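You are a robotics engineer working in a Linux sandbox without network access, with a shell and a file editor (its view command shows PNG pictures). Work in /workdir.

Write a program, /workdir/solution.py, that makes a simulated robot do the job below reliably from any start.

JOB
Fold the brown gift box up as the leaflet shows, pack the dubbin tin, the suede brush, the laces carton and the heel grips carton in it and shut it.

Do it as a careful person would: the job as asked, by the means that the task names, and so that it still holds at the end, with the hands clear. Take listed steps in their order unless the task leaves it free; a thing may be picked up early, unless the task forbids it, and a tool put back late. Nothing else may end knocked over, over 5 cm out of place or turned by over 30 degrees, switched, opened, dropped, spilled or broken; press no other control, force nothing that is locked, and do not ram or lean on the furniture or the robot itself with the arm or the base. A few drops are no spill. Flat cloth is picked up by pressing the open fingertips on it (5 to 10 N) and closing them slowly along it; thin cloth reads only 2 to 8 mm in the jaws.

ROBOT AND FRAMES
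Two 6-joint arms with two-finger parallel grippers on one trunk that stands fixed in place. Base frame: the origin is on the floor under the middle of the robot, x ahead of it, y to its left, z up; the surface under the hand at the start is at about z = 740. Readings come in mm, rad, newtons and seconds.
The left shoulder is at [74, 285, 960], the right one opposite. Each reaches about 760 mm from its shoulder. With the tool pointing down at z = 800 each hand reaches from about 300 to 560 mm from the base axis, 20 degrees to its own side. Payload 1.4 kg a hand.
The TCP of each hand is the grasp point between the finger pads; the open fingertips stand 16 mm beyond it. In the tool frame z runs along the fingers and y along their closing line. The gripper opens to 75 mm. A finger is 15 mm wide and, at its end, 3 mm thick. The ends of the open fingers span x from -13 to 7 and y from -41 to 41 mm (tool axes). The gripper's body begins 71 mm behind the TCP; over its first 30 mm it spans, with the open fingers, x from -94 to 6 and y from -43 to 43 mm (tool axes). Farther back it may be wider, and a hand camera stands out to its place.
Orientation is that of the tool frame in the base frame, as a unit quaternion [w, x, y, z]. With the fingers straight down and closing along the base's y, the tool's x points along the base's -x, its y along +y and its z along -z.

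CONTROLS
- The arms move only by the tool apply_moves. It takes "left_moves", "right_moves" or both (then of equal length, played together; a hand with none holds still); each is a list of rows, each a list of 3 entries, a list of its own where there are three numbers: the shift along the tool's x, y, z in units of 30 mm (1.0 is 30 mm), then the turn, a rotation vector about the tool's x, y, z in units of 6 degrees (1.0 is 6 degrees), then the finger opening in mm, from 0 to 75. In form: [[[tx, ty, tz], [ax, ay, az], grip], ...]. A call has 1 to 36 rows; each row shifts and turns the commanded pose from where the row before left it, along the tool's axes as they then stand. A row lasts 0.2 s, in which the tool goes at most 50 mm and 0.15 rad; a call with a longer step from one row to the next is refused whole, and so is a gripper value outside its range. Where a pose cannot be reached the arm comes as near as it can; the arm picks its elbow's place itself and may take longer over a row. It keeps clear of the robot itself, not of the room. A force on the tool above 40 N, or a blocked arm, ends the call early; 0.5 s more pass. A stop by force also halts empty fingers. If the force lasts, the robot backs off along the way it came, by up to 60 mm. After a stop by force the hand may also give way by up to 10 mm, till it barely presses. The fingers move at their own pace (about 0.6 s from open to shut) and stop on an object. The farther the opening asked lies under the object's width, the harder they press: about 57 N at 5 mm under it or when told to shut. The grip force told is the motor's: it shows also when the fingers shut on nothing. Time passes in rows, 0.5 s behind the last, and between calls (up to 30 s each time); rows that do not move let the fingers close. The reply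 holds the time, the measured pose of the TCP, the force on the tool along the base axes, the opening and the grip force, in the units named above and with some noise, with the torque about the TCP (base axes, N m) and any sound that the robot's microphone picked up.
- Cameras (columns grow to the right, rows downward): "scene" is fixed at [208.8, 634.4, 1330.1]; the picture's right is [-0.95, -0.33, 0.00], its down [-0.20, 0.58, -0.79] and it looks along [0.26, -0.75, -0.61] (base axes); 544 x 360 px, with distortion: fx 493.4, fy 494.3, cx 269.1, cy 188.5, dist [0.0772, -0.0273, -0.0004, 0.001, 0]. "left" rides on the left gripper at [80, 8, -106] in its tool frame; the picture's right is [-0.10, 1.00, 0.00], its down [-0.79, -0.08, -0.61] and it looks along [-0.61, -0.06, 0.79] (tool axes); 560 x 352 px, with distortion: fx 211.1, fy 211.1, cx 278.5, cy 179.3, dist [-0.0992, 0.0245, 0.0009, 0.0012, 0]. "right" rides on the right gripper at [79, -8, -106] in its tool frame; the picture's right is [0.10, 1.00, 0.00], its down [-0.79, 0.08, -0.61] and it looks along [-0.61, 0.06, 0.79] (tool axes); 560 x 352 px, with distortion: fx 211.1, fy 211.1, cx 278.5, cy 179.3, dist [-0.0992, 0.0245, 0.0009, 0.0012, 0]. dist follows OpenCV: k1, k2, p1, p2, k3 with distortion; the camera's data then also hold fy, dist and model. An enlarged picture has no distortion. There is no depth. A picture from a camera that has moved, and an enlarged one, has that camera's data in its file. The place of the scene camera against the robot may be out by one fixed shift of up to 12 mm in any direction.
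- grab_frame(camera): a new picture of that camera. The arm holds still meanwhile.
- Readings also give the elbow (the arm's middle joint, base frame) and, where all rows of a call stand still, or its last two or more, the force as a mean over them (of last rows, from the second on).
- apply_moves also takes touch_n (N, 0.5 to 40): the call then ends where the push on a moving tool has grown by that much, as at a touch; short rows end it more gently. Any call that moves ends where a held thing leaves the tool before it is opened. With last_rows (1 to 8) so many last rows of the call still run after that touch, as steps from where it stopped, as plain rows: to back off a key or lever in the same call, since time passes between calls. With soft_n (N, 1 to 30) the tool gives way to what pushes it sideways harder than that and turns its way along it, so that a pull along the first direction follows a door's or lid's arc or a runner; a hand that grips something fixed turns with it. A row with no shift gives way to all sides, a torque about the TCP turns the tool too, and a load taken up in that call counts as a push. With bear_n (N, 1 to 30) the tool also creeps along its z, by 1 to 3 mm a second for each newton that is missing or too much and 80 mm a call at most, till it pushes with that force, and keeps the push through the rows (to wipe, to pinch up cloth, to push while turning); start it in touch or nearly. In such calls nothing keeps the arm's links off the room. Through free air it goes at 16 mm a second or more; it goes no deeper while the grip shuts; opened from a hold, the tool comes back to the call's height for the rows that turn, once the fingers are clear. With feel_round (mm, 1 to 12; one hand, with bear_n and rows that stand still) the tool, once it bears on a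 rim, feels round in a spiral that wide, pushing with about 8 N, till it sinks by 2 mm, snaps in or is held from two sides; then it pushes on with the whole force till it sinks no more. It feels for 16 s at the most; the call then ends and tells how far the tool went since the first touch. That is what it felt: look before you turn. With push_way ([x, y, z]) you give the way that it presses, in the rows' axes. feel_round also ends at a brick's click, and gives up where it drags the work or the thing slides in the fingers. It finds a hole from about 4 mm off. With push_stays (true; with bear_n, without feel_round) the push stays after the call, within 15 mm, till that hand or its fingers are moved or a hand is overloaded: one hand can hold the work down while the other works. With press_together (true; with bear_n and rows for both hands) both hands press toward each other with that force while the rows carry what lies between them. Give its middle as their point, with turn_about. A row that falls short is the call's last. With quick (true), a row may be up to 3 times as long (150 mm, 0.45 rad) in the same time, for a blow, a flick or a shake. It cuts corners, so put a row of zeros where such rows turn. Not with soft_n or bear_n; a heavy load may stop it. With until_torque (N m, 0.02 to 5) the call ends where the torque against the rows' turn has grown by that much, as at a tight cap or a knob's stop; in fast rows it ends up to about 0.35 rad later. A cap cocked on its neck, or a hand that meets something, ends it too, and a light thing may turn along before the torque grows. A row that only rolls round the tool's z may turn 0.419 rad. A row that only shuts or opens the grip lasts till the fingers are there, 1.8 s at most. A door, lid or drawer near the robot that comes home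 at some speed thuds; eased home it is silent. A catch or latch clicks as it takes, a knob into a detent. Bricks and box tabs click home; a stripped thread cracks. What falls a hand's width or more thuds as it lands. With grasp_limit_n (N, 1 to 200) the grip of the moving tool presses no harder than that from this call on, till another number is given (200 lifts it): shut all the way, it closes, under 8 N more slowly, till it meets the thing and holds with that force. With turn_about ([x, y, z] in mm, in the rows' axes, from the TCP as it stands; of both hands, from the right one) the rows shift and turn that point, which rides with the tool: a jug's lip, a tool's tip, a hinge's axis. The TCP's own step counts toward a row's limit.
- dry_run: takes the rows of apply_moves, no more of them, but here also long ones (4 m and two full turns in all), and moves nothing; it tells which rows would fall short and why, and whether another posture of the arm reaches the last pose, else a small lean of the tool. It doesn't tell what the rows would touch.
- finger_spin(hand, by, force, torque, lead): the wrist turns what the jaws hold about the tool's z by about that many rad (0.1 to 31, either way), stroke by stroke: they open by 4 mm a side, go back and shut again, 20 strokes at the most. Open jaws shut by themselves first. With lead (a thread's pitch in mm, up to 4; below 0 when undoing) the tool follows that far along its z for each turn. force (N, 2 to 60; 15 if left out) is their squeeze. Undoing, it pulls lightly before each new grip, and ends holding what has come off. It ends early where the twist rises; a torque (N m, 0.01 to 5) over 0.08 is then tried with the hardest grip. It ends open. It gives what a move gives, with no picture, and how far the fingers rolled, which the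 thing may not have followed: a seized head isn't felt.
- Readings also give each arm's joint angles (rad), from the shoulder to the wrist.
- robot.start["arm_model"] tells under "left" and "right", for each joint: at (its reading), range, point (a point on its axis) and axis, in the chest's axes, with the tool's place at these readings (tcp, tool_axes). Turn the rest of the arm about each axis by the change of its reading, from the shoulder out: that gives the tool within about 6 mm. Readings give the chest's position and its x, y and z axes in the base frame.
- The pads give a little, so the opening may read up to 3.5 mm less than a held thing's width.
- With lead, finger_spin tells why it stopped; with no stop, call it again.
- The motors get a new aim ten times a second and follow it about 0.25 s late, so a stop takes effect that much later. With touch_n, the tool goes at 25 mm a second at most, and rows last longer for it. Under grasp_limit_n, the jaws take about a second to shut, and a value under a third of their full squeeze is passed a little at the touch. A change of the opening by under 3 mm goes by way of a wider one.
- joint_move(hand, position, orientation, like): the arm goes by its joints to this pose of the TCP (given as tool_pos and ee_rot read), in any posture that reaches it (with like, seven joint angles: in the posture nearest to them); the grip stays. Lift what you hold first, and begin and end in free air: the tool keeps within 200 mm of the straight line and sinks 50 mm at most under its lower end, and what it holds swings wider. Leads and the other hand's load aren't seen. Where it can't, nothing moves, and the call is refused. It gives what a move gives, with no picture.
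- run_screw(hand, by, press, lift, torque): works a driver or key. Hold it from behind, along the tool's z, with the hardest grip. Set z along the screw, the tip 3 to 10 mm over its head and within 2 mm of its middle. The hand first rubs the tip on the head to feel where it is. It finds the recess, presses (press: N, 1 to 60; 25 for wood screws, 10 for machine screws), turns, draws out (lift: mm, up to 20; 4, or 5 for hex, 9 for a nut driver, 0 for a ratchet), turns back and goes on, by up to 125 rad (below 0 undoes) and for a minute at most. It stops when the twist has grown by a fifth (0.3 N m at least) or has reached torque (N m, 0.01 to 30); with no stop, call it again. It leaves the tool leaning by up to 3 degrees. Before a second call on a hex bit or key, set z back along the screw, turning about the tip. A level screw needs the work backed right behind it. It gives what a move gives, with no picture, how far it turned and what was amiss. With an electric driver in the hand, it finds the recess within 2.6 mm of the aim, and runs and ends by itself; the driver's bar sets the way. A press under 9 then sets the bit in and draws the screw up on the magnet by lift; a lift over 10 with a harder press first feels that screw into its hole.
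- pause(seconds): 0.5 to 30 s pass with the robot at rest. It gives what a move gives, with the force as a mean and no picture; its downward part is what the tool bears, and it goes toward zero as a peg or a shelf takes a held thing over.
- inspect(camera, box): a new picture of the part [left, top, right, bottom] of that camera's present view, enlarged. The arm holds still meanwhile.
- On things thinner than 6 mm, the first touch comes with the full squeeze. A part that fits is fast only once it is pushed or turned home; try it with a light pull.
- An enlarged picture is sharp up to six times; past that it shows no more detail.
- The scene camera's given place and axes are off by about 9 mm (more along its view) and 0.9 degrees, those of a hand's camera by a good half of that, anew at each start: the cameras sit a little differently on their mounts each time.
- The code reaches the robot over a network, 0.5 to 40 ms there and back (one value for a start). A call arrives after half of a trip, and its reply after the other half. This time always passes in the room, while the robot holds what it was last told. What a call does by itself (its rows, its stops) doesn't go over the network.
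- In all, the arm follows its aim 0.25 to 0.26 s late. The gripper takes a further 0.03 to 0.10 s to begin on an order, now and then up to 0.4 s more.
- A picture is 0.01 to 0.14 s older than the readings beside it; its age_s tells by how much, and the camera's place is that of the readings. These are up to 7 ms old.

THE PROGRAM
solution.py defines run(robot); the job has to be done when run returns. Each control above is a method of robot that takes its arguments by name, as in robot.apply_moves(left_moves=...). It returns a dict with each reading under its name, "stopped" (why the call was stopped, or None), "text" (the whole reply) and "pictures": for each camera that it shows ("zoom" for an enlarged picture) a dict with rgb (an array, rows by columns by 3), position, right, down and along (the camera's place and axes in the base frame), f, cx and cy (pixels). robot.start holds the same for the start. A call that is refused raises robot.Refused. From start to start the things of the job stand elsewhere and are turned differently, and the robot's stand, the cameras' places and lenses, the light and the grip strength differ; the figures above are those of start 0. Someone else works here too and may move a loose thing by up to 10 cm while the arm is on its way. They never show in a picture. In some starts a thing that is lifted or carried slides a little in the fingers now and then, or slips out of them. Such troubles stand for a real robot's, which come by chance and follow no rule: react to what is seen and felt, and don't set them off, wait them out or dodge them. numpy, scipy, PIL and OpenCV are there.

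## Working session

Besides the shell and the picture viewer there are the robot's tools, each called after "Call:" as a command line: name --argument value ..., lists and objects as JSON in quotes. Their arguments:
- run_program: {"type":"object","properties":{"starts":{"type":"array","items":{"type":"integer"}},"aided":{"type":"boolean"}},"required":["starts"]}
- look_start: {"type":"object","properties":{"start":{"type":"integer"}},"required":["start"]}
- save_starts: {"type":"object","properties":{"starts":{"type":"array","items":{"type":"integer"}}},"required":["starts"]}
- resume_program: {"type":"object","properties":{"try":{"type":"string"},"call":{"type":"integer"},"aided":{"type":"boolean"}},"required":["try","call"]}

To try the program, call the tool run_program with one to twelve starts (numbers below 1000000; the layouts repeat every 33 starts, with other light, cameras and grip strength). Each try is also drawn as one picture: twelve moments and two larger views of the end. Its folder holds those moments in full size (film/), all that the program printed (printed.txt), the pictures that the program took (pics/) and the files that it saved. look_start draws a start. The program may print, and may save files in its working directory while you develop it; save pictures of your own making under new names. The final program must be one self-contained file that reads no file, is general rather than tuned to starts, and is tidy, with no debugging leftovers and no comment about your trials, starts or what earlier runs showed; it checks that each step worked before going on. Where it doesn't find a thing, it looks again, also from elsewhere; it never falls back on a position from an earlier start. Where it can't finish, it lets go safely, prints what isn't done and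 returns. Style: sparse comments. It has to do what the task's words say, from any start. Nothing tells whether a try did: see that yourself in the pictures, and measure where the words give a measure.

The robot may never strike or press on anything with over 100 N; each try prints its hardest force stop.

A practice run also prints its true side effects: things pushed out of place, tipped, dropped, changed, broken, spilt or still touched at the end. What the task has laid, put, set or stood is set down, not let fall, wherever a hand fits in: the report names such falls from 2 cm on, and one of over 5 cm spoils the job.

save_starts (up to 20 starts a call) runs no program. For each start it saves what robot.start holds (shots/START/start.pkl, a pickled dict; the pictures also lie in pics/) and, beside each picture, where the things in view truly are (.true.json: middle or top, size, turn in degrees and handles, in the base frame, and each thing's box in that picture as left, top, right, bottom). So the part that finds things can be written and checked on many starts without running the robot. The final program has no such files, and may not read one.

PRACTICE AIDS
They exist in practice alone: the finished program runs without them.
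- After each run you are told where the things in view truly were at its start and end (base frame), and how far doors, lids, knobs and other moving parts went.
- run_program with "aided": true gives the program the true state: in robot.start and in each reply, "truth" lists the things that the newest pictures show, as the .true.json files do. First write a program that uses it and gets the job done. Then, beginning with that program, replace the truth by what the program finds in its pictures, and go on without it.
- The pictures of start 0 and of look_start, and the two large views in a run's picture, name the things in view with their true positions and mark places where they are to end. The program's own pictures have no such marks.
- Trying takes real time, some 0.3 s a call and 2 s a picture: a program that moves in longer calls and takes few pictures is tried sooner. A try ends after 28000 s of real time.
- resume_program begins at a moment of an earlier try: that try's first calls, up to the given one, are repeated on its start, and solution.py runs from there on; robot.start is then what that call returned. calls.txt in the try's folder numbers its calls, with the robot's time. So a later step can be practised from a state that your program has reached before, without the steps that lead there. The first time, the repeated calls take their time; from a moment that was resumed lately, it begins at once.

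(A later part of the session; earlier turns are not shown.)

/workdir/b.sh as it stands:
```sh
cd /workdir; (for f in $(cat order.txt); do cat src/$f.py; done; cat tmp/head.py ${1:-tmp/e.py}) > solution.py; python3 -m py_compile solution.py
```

```bash
cd /workdir && sh b.sh && wc -l solution.py && cat tmp/head.py && cat tmp/e.py && cat final.sh && ls runs | tail -12
```

```text
2451 solution.py
import sys,glob,os,pickle,copy,traceback; sys.path.insert(0,'/workdir')
from dev import *
TN={'front':'front wall','rim':'wall top','inner':'inner wall','back':'back wall','lid':'lid','flap':'lid flap'}
for _s,_n in((1,'left'),(-1,'right')):
    TN['side',_s]=_n+' side'; TN['front ear',_s]=_n+' front ear'; TN['back ear',_s]=_n+' back ear'; TN['wing',_s]=_n+' lid wing'
T0=time.time(); LIMIT=3100
_pic=World.picture
def _picture(W,hand,held=None):
    v=_pic(W,hand,held)
    W.rig.robot.meta[W.rig.robot.n]=dict(mean=W.mean.copy(),cov=W.cov.copy(),mount=W.rig.arm[hand].mount,mask=np.packbits(v.mask))
    return v
World.picture=_picture
def errs(W,r):
    T={t['name']:t for t in r.get('truth') or []}; B=true_box(T.values(),pose,rot,EZ); out=''
    if B is not None: out=f"d{(W.place[:2]-B[:2,3]).round().astype(int).tolist()}{wrap(W.place[2]-heading(B[:3,0])):+.0f}"
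    for k,n in TN.items():
        t=T.get('brown gift box '+n)
        if t and abs(t['now']-W.angles[k])>4: out+=f" !{SHORT[n]}~{W.angles[k]:.0f}"
    return out
_take=World.take
def _tk(W,hand,*a,**k):
    ok=_take(W,hand,*a,**k); print(W.rig.robot.n,'look',hand,'ok' if ok else 'BAD',f'q={W.fit.quality:.2f} n={W.fit.count}',errs(W,W.reply),tsum(W.reply)); return ok
World.take=_tk
_print=print
def print(*a):
    with open('dev.txt','a') as f: _print(*a,file=f)
def mark(J,h,tag='',cam=None,box=None):
    if time.time()-T0>LIMIT: raise RuntimeError('time')
    if not J.robot.start.get('truth'): return
    rig=J.rig; a=rig.arm[h]; W=J.world; snd=[l for l in rig.last['text'].split('\n') if 'sound' in l.lower() or 'click' in l.lower()]
    r=rig.robot.inspect(camera=cam or h,box=list(box)) if box else rig.robot.grab_frame(camera=cam or h)
    T=inv(W.box)@a.true(); G=inv(W.box)@a.goal.T
    print(rig.robot.n,tag,'at',move_pts(T,a.goal.at),'err',move_pts(T,a.goal.at)-move_pts(G,a.goal.at),'F',a.force@W.box[:3,:3],'w',a.width,rig.last[h+'_grip_force'],tsum(r),*snd)
Job.mark=mark
def zoom(J,p=(0,0,20),half=90):
    v=View(J.scene0); c=v.pixels(move_pts(J.world.box,p)); c=np.clip(c,(half,half*.66),v.size-(half,half*.66))
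    J.robot.inspect(camera='scene',box=[int(c[0]-half),int(c[1]-half*.66),int(c[0]+half),int(c[1]+half*.66)])
def ckpt(J,name):
    r=J.robot; r.pause(seconds=0.5); J.rig.note(r.log[-1][2])
    W={k:v for k,v in J.world.__dict__.items() if k not in('rig','fit','view','reply','seen')}
    arms={h:{**a.__dict__,'goal':a.goal.__dict__} for h,a in J.rig.arm.items()}
    j={k:v for k,v in J.__dict__.items() if k not in('robot','rig','world')}; j['clicks']=J.rig.clicks
    for k in('items','packed'): j[k]={n:(i.T,tuple(i.size)) for n,i in j[k].items()}
    os.makedirs('/workdir/ck',exist_ok=True)
    pickle.dump((name,r.n,W,arms,j),open(f"ck_{name}_{r.n}_{J.rig.last['clock']:.1f}.pkl",'wb')); print('CKPT',name,'call',r.n)
def restore(J):
    fs=sorted(glob.glob(f"/workdir/runs/*/ck_*_{J.robot.start['clock']:.1f}.pkl"),key=os.path.getmtime)
    mid=None
    if not fs:
        fs=glob.glob(MID[0]); mid=pickle.load(open(MID[1],'rb'))[MID[2]][3]
    name,n,W,arms,j=pickle.load(open(fs[-1],'rb')); J.robot.n=n; J.robot.n0=n
    J.world=World.__new__(World); J.world.__dict__.update(W); J.world.rig=J.rig; J.rig.clicks=j.pop('clicks',0); J.__dict__.update(j)
    for k in('items','packed'): setattr(J,k,{n:Item(n,*a) for n,a in getattr(J,k).items()})
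    for h,a in arms.items():
        g=Step(np.eye(4),0); g.__dict__.update(a['goal']); J.rig.arm[h].__dict__.update({**a,'goal':g})
    if mid:
        for h,(aim,T,qg,way) in mid.items():
            a=J.rig.arm[h]; a.aim,a.q_goal,a.way=aim,qg,way; a.goal=Step(T,a.goal.grip); a.update(J.robot.start)
    print('resumed',name,n); return name
def run(robot):
    global T0; T0=time.time(); robot=Logged(robot); J=Job(robot); rig=J.rig; n=None; t0=time.time()
    robot.extra=lambda:{h:(a.aim.copy(),a.goal.T.copy(),a.q_goal.copy(),a.way.copy()) for h,a in rig.arm.items()}
    try:
        done=restore(J) if robot.start['clock']>0.01 else None
        if done is None: J.scene0=robot.start['pictures']['scene']
        STAGES=[(n.replace('the ','').replace(' ','-'),f) for n,f in stages(J)]; names=[n for n,_ in STAGES]
        for n,f in STAGES[names.index(done)+1 if done in names else 0:]:
            if not J.attempt(f): raise Trouble('gave up')
            ckpt(J,n); print('   cpu',round(time.process_time()),'real',round(time.time()-t0))
            if n=='find-things': item_errs(J); print(J.low,J.high,J.work)
            if n.startswith('pack'): lies(J,'scene')
        J.finish(); print('END',tsum(robot.grab_frame(camera='scene')))
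        _print('ALL DONE',robot.n,round(time.time()-t0))
    except Exception as e:
        str(e)=='gave up' or print(traceback.format_exc()); _print('TROUBLE in',n,robot.n,repr(e))
        for c in('scene','left','right'): print(robot.n+1,tsum(robot.grab_frame(camera=c)))
    finally: robot.save()
def item_errs(J):
    for t in J.robot.start.get('truth') or []:
        if t['name'] in J.items:
            T=J.items[t['name']].T; print('   item',t['name'],T[:2,3]-t['centre'][:2],round((heading(T[:3,0])-t['yaw']+90)%180-90))
def lies(J,cam):
    for t in J.robot.grab_frame(camera=cam).get('truth') or []:
        if t['name'] in J.packed: print('   lies',t['name'],move_pts(inv(J.world.box),t['centre']),round(wrap(t['yaw']-J.world.place[2])),t['tilt'])
def inside(J,hand,item):
    W=J.world; view=W.picture(hand); W.take(hand,view); at=item.T[:2,3]
    print("   inside",[(round(float(v),2),(p[:2]-at).round().tolist()) for v,p in search_item(view,pose(p=-CARD*EZ)@W.camera(hand),item,at-30,at+30)[:2]])
Job.inside=inside
def stages(J): return J.steps()
# builds the self-contained solution.py
cd /workdir; (cat src/top.txt; for f in $(cat order.txt); do cat src/$f.py; done) | grep -v '#dev$' > solution.py; python3 -m py_compile solution.py; wc -l solution.py
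079_start75
080_start75
081_start84
081_start86
081_start88
081_start89
081_start90
081_start93
081_start94
081_start95
081_start96
081_start97
```

```bash
cd /workdir && sed -i 's/LIMIT=3100/LIMIT=3500/' tmp/head.py && sh b.sh && cp -r src src_v6 && nproc
```

```text
2
```

Call:
run_program --starts '[98,99,100,101,113,118,125,121,117,127]' --aided true

```text
start 98: the program ran to its end; ended at 943 s after 476 calls; force stops 0; side effects: none; picture: runs/082_start98/film.png
truly, at the start (base frame, mm): brown gift box middle [447.0, -130.0, 741.0], turned -77.0 degrees; dubbin tin middle [362.0, 111.0, 751.0], turned 128.0 degrees; brown gift box inside top [449.0, -129.0, 743.0], turned -77.0 degrees; suede brush middle [521.0, 172.0, 753.0], turned 3.0 degrees; laces carton middle [552.0, -444.0, 749.0], turned -10.0 degrees; heel grips carton middle [334.0, -438.0, 749.0], turned 42.0 degrees; skate wheel middle [342.0, 357.0, 776.0], turned 0.0 degrees; skate wheel middle [342.0, 277.0, 776.0], turned 0.0 degrees; blue barrel cushion middle [423.0, 372.0, 754.0], turned -90.0 degrees; yellow cone cushion middle [423.0, 317.0, 754.0], turned -90.0 degrees; brown gift box right front ear middle [387.0, -270.0, 741.0], turned to -0.0 degrees (shut 90.0, open 0.0); brown gift box inner wall middle [313.0, -162.0, 741.0], turned to 0.0 degrees (shut 90.0, open 0.0); thumb nut middle [423.0, 262.0, 756.0], turned -90.0 degrees; brown gift box wall top middle [336.0, -156.0, 741.0], turned to -0.0 degrees (shut 90.0, open 0.0); cushion washer middle [488.0, 372.0, 760.0], turned -90.0 degrees; brown gift box front wall middle [360.0, -150.0, 741.0], turned to -0.0 degrees (shut 90.0, open 0.0)
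truly, at the end (base frame, mm): brown gift box middle [422.0, -59.0, 741.0], turned 170.0 degrees; dubbin tin middle [421.0, 169.0, 751.0], turned 129.0 degrees; brown gift box inside top [422.0, -60.0, 743.0], turned 170.0 degrees; suede brush middle [521.0, 172.0, 753.0], turned 3.0 degrees; laces carton middle [552.0, -444.0, 749.0], turned -10.0 degrees; heel grips carton middle [334.0, -438.0, 749.0], turned 42.0 degrees; toe stop middle [485.0, 262.0, 769.0], turned -90.0 degrees; brown gift box left lid wing middle [503.0, -251.0, 742.0], turned to 0.1 degrees (shut 90.0, open 0.0); thumb nut middle [423.0, 262.0, 756.0], turned -90.0 degrees; brown gift box lid flap middle [379.0, -308.0, 742.0], turned to 0.0 degrees (shut 90.0, open 0.0); brown gift box lid middle [392.0, -229.0, 742.0], turned to -0.1 degrees (shut 90.0, open 0.0); brown gift box inner wall middle [439.0, 35.0, 766.0], turned to 73.6 degrees (shut 90.0, open 0.0); brown gift box wall top middle [441.0, 51.0, 751.0], turned to 63.0 degrees (shut 90.0, open 0.0); skate wheel middle [342.0, 277.0, 776.0], turned 0.0 degrees; brown gift box left back ear middle [511.0, -143.0, 774.0], turned to 82.3 degrees (shut 90.0, open 0.0); brown gift box front wall middle [437.0, 29.0, 745.0], turned to 8.3 degrees (shut 90.0, open 0.0)
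truly, parts that move: brown gift box right front ear turns from 90 (shut) to 0 (open) degrees: -0 at the start, -14 to 144.7 on the way, 83.7 at the end; brown gift box inner wall turns from 90 (shut) to 0 (open) degrees: 0 at the start, -5.4 to 110.1 on the way, 73.6 at the end; brown gift box wall top turns from 90 (shut) to 0 (open) degrees: -0 at the start, -0.4 to 98.9 on the way, 63 at the end; brown gift box front wall turns from 90 (shut) to 0 (open) degrees: -0 at the start, -2 to 94 on the way, 8.3 at the end; brown gift box right side turns from 90 (shut) to 0 (open) degrees: 0 at the start, 0 to 141 on the way, 68.1 at the end; brown gift box right back ear turns from 90 (shut) to 0 (open) degrees: 0 at the start, -14 to 143.6 on the way, 85 at the end; brown gift box left front ear turns from 90 (shut) to 0 (open) degrees: -0 at the start, -10.2 to 120.2 on the way, 74.5 at the end; brown gift box left side turns from 90 (shut) to 0 (open) degrees: 0 at the start, 0 to 139.2 on the way, 41.4 at the end
TROUBLE in roll-front-wall-over 473 Trouble('gave up')

start 99: the program ran to its end; ended at 1717 s after 859 calls; force stops 5, the hardest at 40 N; side effects: gift is still touched; picture: runs/082_start99/film.png
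truly, at the start (base frame, mm): brown gift box middle [367.0, -118.0, 741.0], turned -68.0 degrees; dubbin tin middle [206.0, 142.0, 751.0], turned -173.0 degrees; brown gift box inside top [369.0, -118.0, 743.0], turned -68.0 degrees; suede brush middle [353.0, 160.0, 753.0], turned -151.0 degrees; laces carton middle [397.0, -375.0, 749.0], turned -166.0 degrees; heel grips carton middle [220.0, -340.0, 749.0], turned -87.0 degrees; brown gift box left side middle [321.0, -4.0, 741.0], turned to 0.0 degrees (shut 90.0, open 0.0); brown gift box left front ear middle [237.0, -39.0, 741.0], turned to -0.0 degrees (shut 90.0, open 0.0); brown gift box right front ear middle [329.0, -267.0, 741.0], turned to -0.0 degrees (shut 90.0, open 0.0); brown gift box left back ear middle [404.0, 29.0, 741.0], turned to 0.0 degrees (shut 90.0, open 0.0); brown gift box wall top middle [262.0, -161.0, 741.0], turned to -0.0 degrees (shut 90.0, open 0.0); brown gift box front wall middle [285.0, -152.0, 741.0], turned to -0.0 degrees (shut 90.0, open 0.0); brown gift box inner wall middle [239.0, -170.0, 741.0], turned to 0.0 degrees (shut 90.0, open 0.0); brown gift box right side middle [414.0, -233.0, 741.0], turned to 0.0 degrees (shut 90.0, open 0.0); brown gift box back wall middle [450.0, -85.0, 741.0], turned to -0.0 degrees (shut 90.0, open 0.0); brown gift box left lid wing middle [488.0, 52.0, 741.0], turned to 0.0 degrees (shut 90.0, open 0.0)
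truly, at the end (base frame, mm): brown gift box middle [396.0, -13.0, 741.0], turned 171.0 degrees; dubbin tin middle [206.0, 142.0, 751.0], turned -173.0 degrees; brown gift box inside top [396.0, -14.0, 743.0], turned 171.0 degrees; suede brush middle [428.0, 213.0, 753.0], turned 178.0 degrees; laces carton middle [397.0, -375.0, 749.0], turned -166.0 degrees; brown gift box back wall middle [382.0, -101.0, 741.0], turned to 0.2 degrees (shut 90.0, open 0.0); brown gift box inner wall middle [412.0, 83.0, 776.0], turned to 14.1 degrees (shut 90.0, open 0.0); brown gift box right back ear middle [305.0, -66.0, 767.0], turned to 83.6 degrees (shut 90.0, open 0.0); brown gift box wall top middle [414.0, 94.0, 755.0], turned to 92.6 degrees (shut 90.0, open 0.0); brown gift box left back ear middle [466.0, -93.0, 767.0], turned to 81.5 degrees (shut 90.0, open 0.0); brown gift box front wall middle [410.0, 75.0, 746.0], turned to 13.2 degrees (shut 90.0, open 0.0); brown gift box right side middle [292.0, 4.0, 763.0], turned to 80.0 degrees (shut 90.0, open 0.0); brown gift box left front ear middle [485.0, 41.0, 768.0], turned to 82.6 degrees (shut 90.0, open 0.0); brown gift box lid middle [368.0, -184.0, 742.0], turned to -0.1 degrees (shut 90.0, open 0.0); brown gift box left side middle [500.0, -30.0, 763.0], turned to 79.0 degrees (shut 90.0, open 0.0); brown gift box right front ear middle [329.0, 66.0, 767.0], turned to 84.5 degrees (shut 90.0, open 0.0)
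truly, parts that move: brown gift box left side turns from 90 (shut) to 0 (open) degrees: 0 at the start, 0 to 140.9 on the way, 79 at the end; brown gift box left front ear turns from 90 (shut) to 0 (open) degrees: -0 at the start, -13.7 to 139.1 on the way, 82.6 at the end; brown gift box right front ear turns from 90 (shut) to 0 (open) degrees: -0 at the start, -19.1 to 142.2 on the way, 84.5 at the end; brown gift box left back ear turns from 90 (shut) to 0 (open) degrees: 0 at the start, -13.6 to 139.6 on the way, 81.5 at the end; brown gift box wall top turns from 90 (shut) to 0 (open) degrees: -0 at the start, -0.4 to 154 on the way, 92.6 at the end; brown gift box front wall turns from 90 (shut) to 0 (open) degrees: -0 at the start, -2.1 to 91.9 on the way, 13.2 at the end; brown gift box inner wall turns from 90 (shut) to 0 (open) degrees: 0 at the start, -5.1 to 56.9 on the way, 14.1 at the end; brown gift box right side turns from 90 (shut) to 0 (open) degrees: 0 at the start, 0 to 142.7 on the way, 80 at the end
TROUBLE in roll-front-wall-over 856 Trouble('gave up')

start 100: the program ran to its end; ended at 1160 s after 582 calls; force stops 2, the hardest at 40 N; side effects: none; picture: runs/082_start100/film.png
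truly, at the start (base frame, mm): brown gift box middle [412.0, -178.0, 741.0], turned -98.0 degrees; dubbin tin middle [428.0, 94.0, 751.0], turned -77.0 degrees; brown gift box inside top [413.0, -178.0, 743.0], turned -98.0 degrees; suede brush middle [614.0, 142.0, 753.0], turned -20.0 degrees; laces carton middle [355.0, -383.0, 749.0], turned -26.0 degrees; heel grips carton middle [452.0, -408.0, 749.0], turned 116.0 degrees; brown gift box right side middle [394.0, -300.0, 741.0], turned to 0.0 degrees (shut 90.0, open 0.0); brown gift box right front ear middle [304.0, -287.0, 741.0], turned to -0.0 degrees (shut 90.0, open 0.0); brown gift box left front ear middle [339.0, -43.0, 741.0], turned to -0.0 degrees (shut 90.0, open 0.0); brown gift box right back ear middle [482.0, -313.0, 741.0], turned to 0.0 degrees (shut 90.0, open 0.0); brown gift box inner wall middle [274.0, -158.0, 741.0], turned to -0.0 degrees (shut 90.0, open 0.0); brown gift box wall top middle [299.0, -162.0, 741.0], turned to -0.0 degrees (shut 90.0, open 0.0); brown gift box front wall middle [323.0, -165.0, 741.0], turned to -0.0 degrees (shut 90.0, open 0.0); brown gift box left side middle [429.0, -56.0, 741.0], turned to 0.0 degrees (shut 90.0, open 0.0); brown gift box right lid wing middle [570.0, -315.0, 741.0], turned to 0.0 degrees (shut 90.0, open 0.0); brown gift box back wall middle [500.0, -191.0, 741.0], turned to -0.0 degrees (shut 90.0, open 0.0)
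truly, at the end (base frame, mm): brown gift box middle [424.0, -30.0, 741.0], turned 174.0 degrees; dubbin tin middle [411.0, 196.0, 751.0], turned -76.0 degrees; brown gift box inside top [424.0, -32.0, 743.0], turned 174.0 degrees; suede brush middle [614.0, 142.0, 753.0], turned -20.0 degrees; laces carton middle [355.0, -383.0, 749.0], turned -26.0 degrees; heel grips carton middle [440.0, -422.0, 749.0], turned 92.0 degrees; brown gift box inner wall middle [434.0, 63.0, 763.0], turned to 107.8 degrees (shut 90.0, open 0.0); brown gift box front wall middle [434.0, 58.0, 746.0], turned to 11.5 degrees (shut 90.0, open 0.0); brown gift box wall top middle [436.0, 81.0, 753.0], turned to 41.2 degrees (shut 90.0, open 0.0); brown gift box right front ear middle [355.0, 44.0, 766.0], turned to 84.9 degrees (shut 90.0, open 0.0); brown gift box left front ear middle [527.0, 30.0, 775.0], turned to 76.6 degrees (shut 90.0, open 0.0); brown gift box right side middle [321.0, -19.0, 763.0], turned to 83.2 degrees (shut 90.0, open 0.0); brown gift box left side middle [539.0, -42.0, 758.0], turned to 49.2 degrees (shut 90.0, open 0.0); skate wheel middle [342.0, 327.0, 776.0], turned 0.0 degrees; brown gift box right back ear middle [338.0, -88.0, 766.0], turned to 84.0 degrees (shut 90.0, open 0.0); skate wheel middle [342.0, 407.0, 776.0], turned 0.0 degrees
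truly, parts that move: brown gift box right side turns from 90 (shut) to 0 (open) degrees: 0 at the start, 0 to 139.4 on the way, 83.2 at the end; brown gift box right front ear turns from 90 (shut) to 0 (open) degrees: -0 at the start, -10.6 to 142.8 on the way, 84.9 at the end; brown gift box left front ear turns from 90 (shut) to 0 (open) degrees: -0 at the start, -11.7 to 118.4 on the way, 76.6 at the end; brown gift box right back ear turns from 90 (shut) to 0 (open) degrees: 0 at the start, -10.5 to 142.6 on the way, 84 at the end; brown gift box inner wall turns from 90 (shut) to 0 (open) degrees: -0 at the start, -1.3 to 137.3 on the way, 107.8 at the end; brown gift box wall top turns from 90 (shut) to 0 (open) degrees: -0 at the start, -3.8 to 59.5 on the way, 41.2 at the end; brown gift box front wall turns from 90 (shut) to 0 (open) degrees: -0 at the start, -2.4 to 93.8 on the way, 11.5 at the end; brown gift box left side turns from 90 (shut) to 0 (open) degrees: 0 at the start, 0 to 140 on the way, 49.2 at the end
TROUBLE in roll-front-wall-over 579 Trouble('gave up')

start 101: the program ran to its end; ended at 1411 s after 649 calls; force stops 0; side effects: gift inner is still touched; picture: runs/082_start101/film.png
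truly, at the start (base frame, mm): brown gift box middle [529.0, 11.0, 741.0], turned 100.0 degrees; dubbin tin middle [568.0, 205.0, 751.0], turned 102.0 degrees; brown gift box inside top [528.0, 11.0, 743.0], turned 100.0 degrees; suede brush middle [381.0, 218.0, 753.0], turned -1.0 degrees; laces carton middle [486.0, -385.0, 749.0], turned 43.0 degrees; heel grips carton middle [382.0, -383.0, 749.0], turned -152.0 degrees; skate wheel middle [392.0, 407.0, 776.0], turned 0.0 degrees; brown gift box left lid wing middle [374.0, -130.0, 741.0], turned to 0.0 degrees (shut 90.0, open 0.0); skate wheel middle [392.0, 327.0, 776.0], turned 0.0 degrees; brown gift box lid flap middle [280.0, -31.0, 741.0], turned to -0.0 degrees (shut 90.0, open 0.0); brown gift box lid middle [358.0, -18.0, 741.0], turned to 0.0 degrees (shut 90.0, open 0.0); brown gift box left back ear middle [462.0, -125.0, 741.0], turned to 0.0 degrees (shut 90.0, open 0.0); blue barrel cushion middle [473.0, 422.0, 754.0], turned -90.0 degrees; yellow cone cushion middle [473.0, 367.0, 754.0], turned -90.0 degrees; brown gift box back wall middle [441.0, -4.0, 741.0], turned to -0.0 degrees (shut 90.0, open 0.0); thumb nut middle [473.0, 312.0, 756.0], turned -90.0 degrees
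truly, at the end (base frame, mm): brown gift box middle [446.0, -21.0, 742.0], turned 173.0 degrees; dubbin tin middle [541.0, 225.0, 751.0], turned 102.0 degrees; brown gift box inside top [446.0, -22.0, 743.0], turned 173.0 degrees; suede brush middle [381.0, 218.0, 753.0], turned -1.0 degrees; laces carton middle [486.0, -385.0, 749.0], turned 43.0 degrees; heel grips carton middle [382.0, -383.0, 749.0], turned -152.0 degrees; brown gift box wall top middle [460.0, 89.0, 753.0], turned to 77.3 degrees (shut 90.0, open 0.0); brown gift box inner wall middle [457.0, 68.0, 757.0], turned to 88.6 degrees (shut 90.0, open 0.0); brown gift box front wall middle [457.0, 68.0, 745.0], turned to 10.4 degrees (shut 90.0, open 0.0); brown gift box left front ear middle [543.0, 35.0, 774.0], turned to 83.1 degrees (shut 90.0, open 0.0); brown gift box right front ear middle [368.0, 55.0, 773.0], turned to 86.2 degrees (shut 90.0, open 0.0); brown gift box left side middle [558.0, -34.0, 760.0], turned to 59.1 degrees (shut 90.0, open 0.0); brown gift box right side middle [336.0, -7.0, 761.0], turned to 62.9 degrees (shut 90.0, open 0.0); brown gift box left back ear middle [529.0, -99.0, 772.0], turned to 81.9 degrees (shut 90.0, open 0.0); brown gift box right back ear middle [349.0, -76.0, 772.0], turned to 84.0 degrees (shut 90.0, open 0.0); brown gift box back wall middle [436.0, -109.0, 742.0], turned to -0.1 degrees (shut 90.0, open 0.0)
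truly, parts that move: brown gift box left lid wing turns from 90 (shut) to 0 (open) degrees: 0 at the start, 0 to 0.1 on the way, 0.1 at the end; brown gift box lid flap turns from 90 (shut) to 0 (open) degrees: -0 at the start, -0 to -0 on the way, 0 at the end; brown gift box lid turns from 90 (shut) to 0 (open) degrees: 0 at the start, -0.3 to 1.6 on the way, -0.2 at the end; brown gift box left back ear turns from 90 (shut) to 0 (open) degrees: 0 at the start, -5.3 to 139.3 on the way, 81.9 at the end; brown gift box back wall turns from 90 (shut) to 0 (open) degrees: -0 at the start, -0.8 to 1.3 on the way, -0.1 at the end; brown gift box right back ear turns from 90 (shut) to 0 (open) degrees: 0 at the start, -9.9 to 142.8 on the way, 84 at the end; brown gift box right side turns from 90 (shut) to 0 (open) degrees: 0 at the start, 0 to 139.1 on the way, 62.9 at the end; brown gift box right lid wing turns from 90 (shut) to 0 (open) degrees: 0 at the start, 0 to 0.4 on the way, 0.2 at the end
TROUBLE in roll-front-wall-over 646 Trouble('gave up')

start 113: the program ran to its end; ended at 1584 s after 869 calls; force stops 1, the hardest at 40 N; side effects: none; picture: runs/082_start113/film.png
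truly, at the start (base frame, mm): brown gift box middle [464.0, -114.0, 741.0], turned 72.0 degrees; dubbin tin middle [354.0, 204.0, 751.0], turned 62.0 degrees; brown gift box inside top [462.0, -113.0, 743.0], turned 72.0 degrees; suede brush middle [554.0, 106.0, 753.0], turned 33.0 degrees; laces carton middle [398.0, -344.0, 749.0], turned -140.0 degrees; heel grips carton middle [279.0, -286.0, 749.0], turned -49.0 degrees; brown gift box left back ear middle [341.0, -203.0, 741.0], turned to 0.0 degrees (shut 90.0, open 0.0); brown gift box right lid wing middle [332.0, 49.0, 741.0], turned to 0.0 degrees (shut 90.0, open 0.0); brown gift box left lid wing middle [261.0, -166.0, 741.0], turned to 0.0 degrees (shut 90.0, open 0.0); brown gift box left side middle [425.0, -231.0, 741.0], turned to 0.0 degrees (shut 90.0, open 0.0); brown gift box right back ear middle [418.0, 31.0, 741.0], turned to 0.0 degrees (shut 90.0, open 0.0); brown gift box back wall middle [379.0, -86.0, 741.0], turned to -0.0 degrees (shut 90.0, open 0.0); brown gift box lid middle [299.0, -59.0, 741.0], turned to -0.0 degrees (shut 90.0, open 0.0); brown gift box lid flap middle [224.0, -34.0, 741.0], turned to 0.0 degrees (shut 90.0, open 0.0); brown gift box left front ear middle [512.0, -259.0, 741.0], turned to -0.0 degrees (shut 90.0, open 0.0); brown gift box right side middle [503.0, 3.0, 741.0], turned to 0.0 degrees (shut 90.0, open 0.0)
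truly, at the end (base frame, mm): brown gift box middle [395.0, -4.0, 741.0], turned 162.0 degrees; dubbin tin middle [350.0, 40.0, 754.0], turned 45.0 degrees; brown gift box inside top [395.0, -6.0, 743.0], turned 162.0 degrees; suede brush middle [445.0, 15.0, 756.0], turned -19.0 degrees; laces carton middle [346.0, -19.0, 752.0], turned 165.0 degrees; heel grips carton middle [430.0, -39.0, 752.0], turned -17.0 degrees; skate wheel middle [292.0, 327.0, 776.0], turned 0.0 degrees; thumb nut middle [373.0, 312.0, 756.0], turned -90.0 degrees; yellow cone cushion middle [373.0, 367.0, 754.0], turned -90.0 degrees; toe stop middle [435.0, 312.0, 769.0], turned -90.0 degrees; parts board middle [413.0, 367.0, 759.0], turned -90.0 degrees; cushion washer middle [438.0, 367.0, 760.0], turned -90.0 degrees; brown gift box right front ear middle [344.0, 80.0, 763.0], turned to 89.5 degrees (shut 90.0, open 0.0); red skate truck middle [514.0, 367.0, 771.0], turned -90.0 degrees; brown gift box back wall middle [374.0, -69.0, 763.0], turned to 87.2 degrees (shut 90.0, open 0.0); brown gift box right back ear middle [302.0, -42.0, 763.0], turned to 89.4 degrees (shut 90.0, open 0.0)
truly, parts that move: brown gift box left back ear turns from 90 (shut) to 0 (open) degrees: 0 at the start, -15 to 139.2 on the way, 89.4 at the end; brown gift box right lid wing turns from 90 (shut) to 0 (open) degrees: 0 at the start, 0 to 149.5 on the way, 87.7 at the end; brown gift box left lid wing turns from 90 (shut) to 0 (open) degrees: 0 at the start, 0 to 157.1 on the way, 91.2 at the end; brown gift box left side turns from 90 (shut) to 0 (open) degrees: 0 at the start, 0 to 141.5 on the way, 89.6 at the end; brown gift box right back ear turns from 90 (shut) to 0 (open) degrees: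 0 at the start, -6.9 to 141.8 on the way, 89.4 at the end; brown gift box back wall turns from 90 (shut) to 0 (open) degrees: -0 at the start, -2 to 90.6 on the way, 87.2 at the end; brown gift box lid turns from 90 (shut) to 0 (open) degrees: -0 at the start, -0.3 to 95.5 on the way, 95.5 at the end; brown gift box lid flap turns from 90 (shut) to 0 (open) degrees: 0 at the start, 0 to 111.1 on the way, 84 at the end
ALL DONE 869 2015

start 118: the program ran to its end; ended at 1245 s after 629 calls; force stops 1, the hardest at 40 N; side effects: gift on the floor; picture: runs/082_start118/film.png
truly, at the start (base frame, mm): brown gift box middle [490.0, -194.0, 741.0], turned -5.0 degrees; dubbin tin middle [630.0, 124.0, 751.0], turned 20.0 degrees; brown gift box inside top [490.0, -192.0, 743.0], turned -5.0 degrees; suede brush middle [402.0, 135.0, 753.0], turned 39.0 degrees; laces carton middle [365.0, -421.0, 749.0], turned 116.0 degrees; heel grips carton middle [582.0, -402.0, 749.0], turned 9.0 degrees; brown gift box left front ear middle [360.0, -275.0, 741.0], turned to -0.0 degrees (shut 90.0, open 0.0); brown gift box wall top middle [481.0, -308.0, 741.0], turned to -0.0 degrees (shut 90.0, open 0.0); brown gift box left side middle [367.0, -184.0, 741.0], turned to 0.0 degrees (shut 90.0, open 0.0); brown gift box front wall middle [483.0, -283.0, 741.0], turned to -0.0 degrees (shut 90.0, open 0.0); brown gift box inner wall middle [479.0, -332.0, 741.0], turned to 0.0 degrees (shut 90.0, open 0.0); brown gift box left lid wing middle [392.0, -10.0, 741.0], turned to 0.0 degrees (shut 90.0, open 0.0); brown gift box left back ear middle [375.0, -96.0, 741.0], turned to 0.0 degrees (shut 90.0, open 0.0); brown gift box back wall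 middle [497.0, -105.0, 741.0], turned to -0.0 degrees (shut 90.0, open 0.0); brown gift box lid middle [504.0, -21.0, 741.0], turned to -0.0 degrees (shut 90.0, open 0.0); brown gift box right front ear middle [606.0, -295.0, 741.0], turned to -0.0 degrees (shut 90.0, open 0.0)
truly, at the end (base frame, mm): brown gift box middle [378.0, -64.0, 2.0], turned -76.0 degrees; dubbin tin middle [630.0, 124.0, 751.0], turned 20.0 degrees; brown gift box inside top [380.0, -63.0, 3.0], turned -76.0 degrees; suede brush middle [416.0, 185.0, 753.0], turned 2.0 degrees; laces carton middle [365.0, -421.0, 749.0], turned 116.0 degrees; heel grips carton middle [582.0, -402.0, 749.0], turned 9.0 degrees; skate wheel middle [392.0, 327.0, 776.0], turned 0.0 degrees; skate wheel middle [392.0, 407.0, 776.0], turned 0.0 degrees; thumb nut middle [473.0, 312.0, 756.0], turned -90.0 degrees; yellow cone cushion middle [473.0, 367.0, 754.0], turned -90.0 degrees; blue barrel cushion middle [473.0, 422.0, 754.0], turned -90.0 degrees; parts board middle [513.0, 367.0, 759.0], turned -90.0 degrees; toe stop middle [535.0, 312.0, 769.0], turned -90.0 degrees; cushion washer middle [538.0, 367.0, 760.0], turned -90.0 degrees; cushion washer middle [538.0, 422.0, 760.0], turned -90.0 degrees; red skate truck middle [614.0, 367.0, 771.0], turned -90.0 degrees
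truly, parts that move: brown gift box left front ear turns from 90 (shut) to 0 (open) degrees: -0 at the start, -11 to 130.8 on the way, 89.5 at the end; brown gift box wall top turns from 90 (shut) to 0 (open) degrees: -0 at the start, -0.4 to 98.7 on the way, 90.9 at the end; brown gift box left side turns from 90 (shut) to 0 (open) degrees: 0 at the start, 0 to 139.6 on the way, 89.2 at the end; brown gift box front wall turns from 90 (shut) to 0 (open) degrees: -0 at the start, -1.2 to 97 on the way, 89.3 at the end; brown gift box inner wall turns from 90 (shut) to 0 (open) degrees: 0 at the start, -5.4 to 110.1 on the way, 88.1 at the end; brown gift box left lid wing turns from 90 (shut) to 0 (open) degrees: 0 at the start, 0 to 147.5 on the way, 88.1 at the end; brown gift box left back ear turns from 90 (shut) to 0 (open) degrees: 0 at the start, -10.9 to 141.2 on the way, 84.5 at the end; brown gift box back wall turns from 90 (shut) to 0 (open) degrees: -0 at the start, -0.3 to 0.4 on the way, -0 at the end
TROUBLE in fold-right-wing-up 626 Trouble('gave up')

start 125: the program ran to its end; ended at 1364 s after 672 calls; force stops 4, the hardest at 40 N; side effects: gift is still touched; picture: runs/082_start125/film.png
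truly, at the start (base frame, mm): brown gift box middle [333.0, -115.0, 741.0], turned 131.0 degrees; dubbin tin middle [196.0, 86.0, 751.0], turned -36.0 degrees; brown gift box inside top [332.0, -117.0, 743.0], turned 131.0 degrees; suede brush middle [342.0, 179.0, 753.0], turned 11.0 degrees; laces carton middle [412.0, -417.0, 749.0], turned 113.0 degrees; heel grips carton middle [548.0, -384.0, 749.0], turned 53.0 degrees; brown gift box right side middle [253.0, -22.0, 741.0], turned to 0.0 degrees (shut 90.0, open 0.0); brown gift box right front ear middle [322.0, 37.0, 741.0], turned to -0.0 degrees (shut 90.0, open 0.0); brown gift box right back ear middle [186.0, -80.0, 741.0], turned to 0.0 degrees (shut 90.0, open 0.0); brown gift box left lid wing middle [273.0, -316.0, 741.0], turned to 0.0 degrees (shut 90.0, open 0.0); brown gift box left back ear middle [345.0, -266.0, 741.0], turned to 0.0 degrees (shut 90.0, open 0.0); brown gift box front wall middle [401.0, -57.0, 741.0], turned to -0.0 degrees (shut 90.0, open 0.0); brown gift box wall top middle [419.0, -41.0, 741.0], turned to -0.0 degrees (shut 90.0, open 0.0); brown gift box inner wall middle [438.0, -25.0, 741.0], turned to -0.0 degrees (shut 90.0, open 0.0); brown gift box back wall middle [265.0, -174.0, 741.0], turned to -0.0 degrees (shut 90.0, open 0.0); brown gift box left side middle [413.0, -209.0, 741.0], turned to 0.0 degrees (shut 90.0, open 0.0)
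truly, at the end (base frame, mm): brown gift box middle [399.0, -51.0, 741.0], turned 175.0 degrees; dubbin tin middle [196.0, 86.0, 751.0], turned -36.0 degrees; brown gift box inside top [399.0, -53.0, 743.0], turned 175.0 degrees; suede brush middle [342.0, 179.0, 753.0], turned 11.0 degrees; laces carton middle [412.0, -417.0, 749.0], turned 113.0 degrees; heel grips carton middle [548.0, -384.0, 749.0], turned 53.0 degrees; brown gift box back wall middle [392.0, -140.0, 741.0], turned to 0.3 degrees (shut 90.0, open 0.0); brown gift box right back ear middle [307.0, -111.0, 770.0], turned to 84.0 degrees (shut 90.0, open 0.0); brown gift box wall top middle [408.0, 56.0, 754.0], turned to 114.6 degrees (shut 90.0, open 0.0); brown gift box left back ear middle [481.0, -126.0, 770.0], turned to 82.2 degrees (shut 90.0, open 0.0); brown gift box inner wall middle [406.0, 33.0, 756.0], turned to 53.5 degrees (shut 90.0, open 0.0); brown gift box front wall middle [407.0, 37.0, 746.0], turned to 12.8 degrees (shut 90.0, open 0.0); brown gift box right front ear middle [320.0, 16.0, 771.0], turned to 97.0 degrees (shut 90.0, open 0.0); brown gift box right side middle [290.0, -42.0, 762.0], turned to 68.3 degrees (shut 90.0, open 0.0); brown gift box lid middle [385.0, -224.0, 742.0], turned to -0.2 degrees (shut 90.0, open 0.0); brown gift box left side middle [509.0, -60.0, 762.0], turned to 68.3 degrees (shut 90.0, open 0.0)
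truly, parts that move: brown gift box right side turns from 90 (shut) to 0 (open) degrees: 0 at the start, 0 to 137.6 on the way, 68.3 at the end; brown gift box right front ear turns from 90 (shut) to 0 (open) degrees: -0 at the start, -6.8 to 143.9 on the way, 97 at the end; brown gift box right back ear turns from 90 (shut) to 0 (open) degrees: 0 at the start, -6.8 to 142.6 on the way, 84 at the end; brown gift box left lid wing turns from 90 (shut) to 0 (open) degrees: 0 at the start, 0 to 0.1 on the way, 0.1 at the end; brown gift box left back ear turns from 90 (shut) to 0 (open) degrees: 0 at the start, -14.3 to 139.5 on the way, 82.2 at the end; brown gift box front wall turns from 90 (shut) to 0 (open) degrees: -0 at the start, -1.5 to 96.3 on the way, 12.8 at the end; brown gift box wall top turns from 90 (shut) to 0 (open) degrees: -0 at the start, -0.4 to 130.5 on the way, 114.6 at the end; brown gift box inner wall turns from 90 (shut) to 0 (open) degrees: -0 at the start, -0 to 67.6 on the way, 53.5 at the end
TROUBLE in roll-front-wall-over 669 Trouble('gave up')

start 121: the program ran to its end; ended at 1440 s after 766 calls; force stops 0; side effects: none; picture: runs/082_start121/film.png
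truly, at the start (base frame, mm): brown gift box middle [427.0, -91.0, 741.0], turned -123.0 degrees; dubbin tin middle [361.0, 254.0, 751.0], turned -61.0 degrees; brown gift box inside top [429.0, -92.0, 743.0], turned -123.0 degrees; suede brush middle [498.0, 216.0, 753.0], turned -41.0 degrees; laces carton middle [312.0, -352.0, 749.0], turned 9.0 degrees; heel grips carton middle [508.0, -371.0, 749.0], turned -116.0 degrees; brown gift box inner wall middle [311.0, -16.0, 741.0], turned to 0.0 degrees (shut 90.0, open 0.0); brown gift box right front ear middle [283.0, -144.0, 741.0], turned to -0.0 degrees (shut 90.0, open 0.0); brown gift box wall top middle [332.0, -29.0, 741.0], turned to -0.0 degrees (shut 90.0, open 0.0); brown gift box front wall middle [352.0, -43.0, 741.0], turned to -0.0 degrees (shut 90.0, open 0.0); brown gift box right side middle [360.0, -194.0, 741.0], turned to 0.0 degrees (shut 90.0, open 0.0); brown gift box left front ear middle [418.0, 61.0, 741.0], turned to -0.0 degrees (shut 90.0, open 0.0); brown gift box right back ear middle [434.0, -243.0, 741.0], turned to 0.0 degrees (shut 90.0, open 0.0); brown gift box left side middle [495.0, 12.0, 741.0], turned to 0.0 degrees (shut 90.0, open 0.0); brown gift box back wall middle [502.0, -140.0, 741.0], turned to -0.0 degrees (shut 90.0, open 0.0); brown gift box right lid wing middle [512.0, -282.0, 741.0], turned to 0.0 degrees (shut 90.0, open 0.0)
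truly, at the end (base frame, mm): brown gift box middle [426.0, 2.0, 741.0], turned 162.0 degrees; dubbin tin middle [381.0, 38.0, 754.0], turned -76.0 degrees; brown gift box inside top [425.0, 0.0, 743.0], turned 162.0 degrees; suede brush middle [472.0, 13.0, 756.0], turned -18.0 degrees; laces carton middle [378.0, -18.0, 752.0], turned -18.0 degrees; heel grips carton middle [453.0, -41.0, 752.0], turned -16.0 degrees; skate wheel middle [342.0, 377.0, 776.0], turned 0.0 degrees; thumb nut middle [423.0, 362.0, 756.0], turned -90.0 degrees; yellow cone cushion middle [423.0, 417.0, 754.0], turned -90.0 degrees; toe stop middle [485.0, 362.0, 769.0], turned -90.0 degrees; parts board middle [463.0, 417.0, 759.0], turned -90.0 degrees; cushion washer middle [488.0, 417.0, 760.0], turned -90.0 degrees; cushion washer middle [488.0, 472.0, 760.0], turned -90.0 degrees; brown gift box right front ear middle [374.0, 86.0, 763.0], turned to 89.5 degrees (shut 90.0, open 0.0); brown gift box right side middle [329.0, 33.0, 763.0], turned to 89.6 degrees (shut 90.0, open 0.0); brown gift box right lid wing middle [332.0, 27.0, 765.0], turned to 90.5 degrees (shut 90.0, open 0.0)
truly, parts that move: brown gift box inner wall turns from 90 (shut) to 0 (open) degrees: 0 at the start, -1 to 108.5 on the way, 89.1 at the end; brown gift box right front ear turns from 90 (shut) to 0 (open) degrees: -0 at the start, -13.6 to 141.9 on the way, 89.5 at the end; brown gift box wall top turns from 90 (shut) to 0 (open) degrees: -0 at the start, -0.4 to 98.6 on the way, 89.9 at the end; brown gift box front wall turns from 90 (shut) to 0 (open) degrees: -0 at the start, -8.4 to 93.6 on the way, 89.3 at the end; brown gift box right side turns from 90 (shut) to 0 (open) degrees: 0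 at the start, 0 to 140.8 on the way, 89.6 at the end; brown gift box left front ear turns from 90 (shut) to 0 (open) degrees: -0 at the start, -10.6 to 138.3 on the way, 89.5 at the end; brown gift box right back ear turns from 90 (shut) to 0 (open) degrees: 0 at the start, -13.6 to 143.7 on the way, 89.4 at the end; brown gift box left side turns from 90 (shut) to 0 (open) degrees: 0 at the start, 0 to 139.4 on the way, 89.6 at the end
ALL DONE 766 1916

start 117: the program ran to its end; ended at 1425 s after 767 calls; force stops 0; side effects: none; picture: runs/082_start117/film.png
truly, at the start (base frame, mm): brown gift box middle [399.0, -87.0, 741.0], turned -101.0 degrees; dubbin tin middle [331.0, 136.0, 751.0], turned 4.0 degrees; brown gift box inside top [401.0, -87.0, 743.0], turned -101.0 degrees; suede brush middle [526.0, 160.0, 753.0], turned 133.0 degrees; laces carton middle [379.0, -298.0, 749.0], turned -121.0 degrees; heel grips carton middle [569.0, -362.0, 749.0], turned -29.0 degrees; brown gift box left front ear middle [332.0, 51.0, 741.0], turned to -0.0 degrees (shut 90.0, open 0.0); brown gift box left side middle [422.0, 34.0, 741.0], turned to 0.0 degrees (shut 90.0, open 0.0); brown gift box right side middle [376.0, -208.0, 741.0], turned to 0.0 degrees (shut 90.0, open 0.0); brown gift box right front ear middle [286.0, -191.0, 741.0], turned to -0.0 degrees (shut 90.0, open 0.0); brown gift box wall top middle [287.0, -66.0, 741.0], turned to -0.0 degrees (shut 90.0, open 0.0); brown gift box front wall middle [311.0, -70.0, 741.0], turned to -0.0 degrees (shut 90.0, open 0.0); brown gift box inner wall middle [263.0, -61.0, 741.0], turned to -0.0 degrees (shut 90.0, open 0.0); brown gift box right back ear middle [463.0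, -224.0, 741.0], turned to 0.0 degrees (shut 90.0, open 0.0); brown gift box left back ear middle [509.0, 17.0, 741.0], turned to 0.0 degrees (shut 90.0, open 0.0); skate wheel middle [342.0, 327.0, 776.0], turned 0.0 degrees
truly, at the end (base frame, mm): brown gift box middle [406.0, -5.0, 741.0], turned 160.0 degrees; dubbin tin middle [360.0, 32.0, 754.0], turned 14.0 degrees; brown gift box inside top [406.0, -6.0, 743.0], turned 160.0 degrees; suede brush middle [458.0, 10.0, 756.0], turned 160.0 degrees; laces carton middle [359.0, -21.0, 752.0], turned 162.0 degrees; skate wheel middle [342.0, 327.0, 776.0], turned 0.0 degrees; skate wheel middle [342.0, 407.0, 776.0], turned 0.0 degrees; thumb nut middle [423.0, 312.0, 756.0], turned -90.0 degrees; yellow cone cushion middle [423.0, 367.0, 754.0], turned -90.0 degrees; blue barrel cushion middle [423.0, 422.0, 754.0], turned -90.0 degrees; parts board middle [463.0, 367.0, 759.0], turned -90.0 degrees; toe stop middle [485.0, 312.0, 769.0], turned -90.0 degrees; cushion washer middle [488.0, 367.0, 760.0], turned -90.0 degrees; cushion washer middle [488.0, 422.0, 760.0], turned -90.0 degrees; brown gift box right front ear middle [358.0, 81.0, 763.0], turned to 89.5 degrees (shut 90.0, open 0.0); brown gift box back wall middle [383.0, -69.0, 763.0], turned to 87.2 degrees (shut 90.0, open 0.0)
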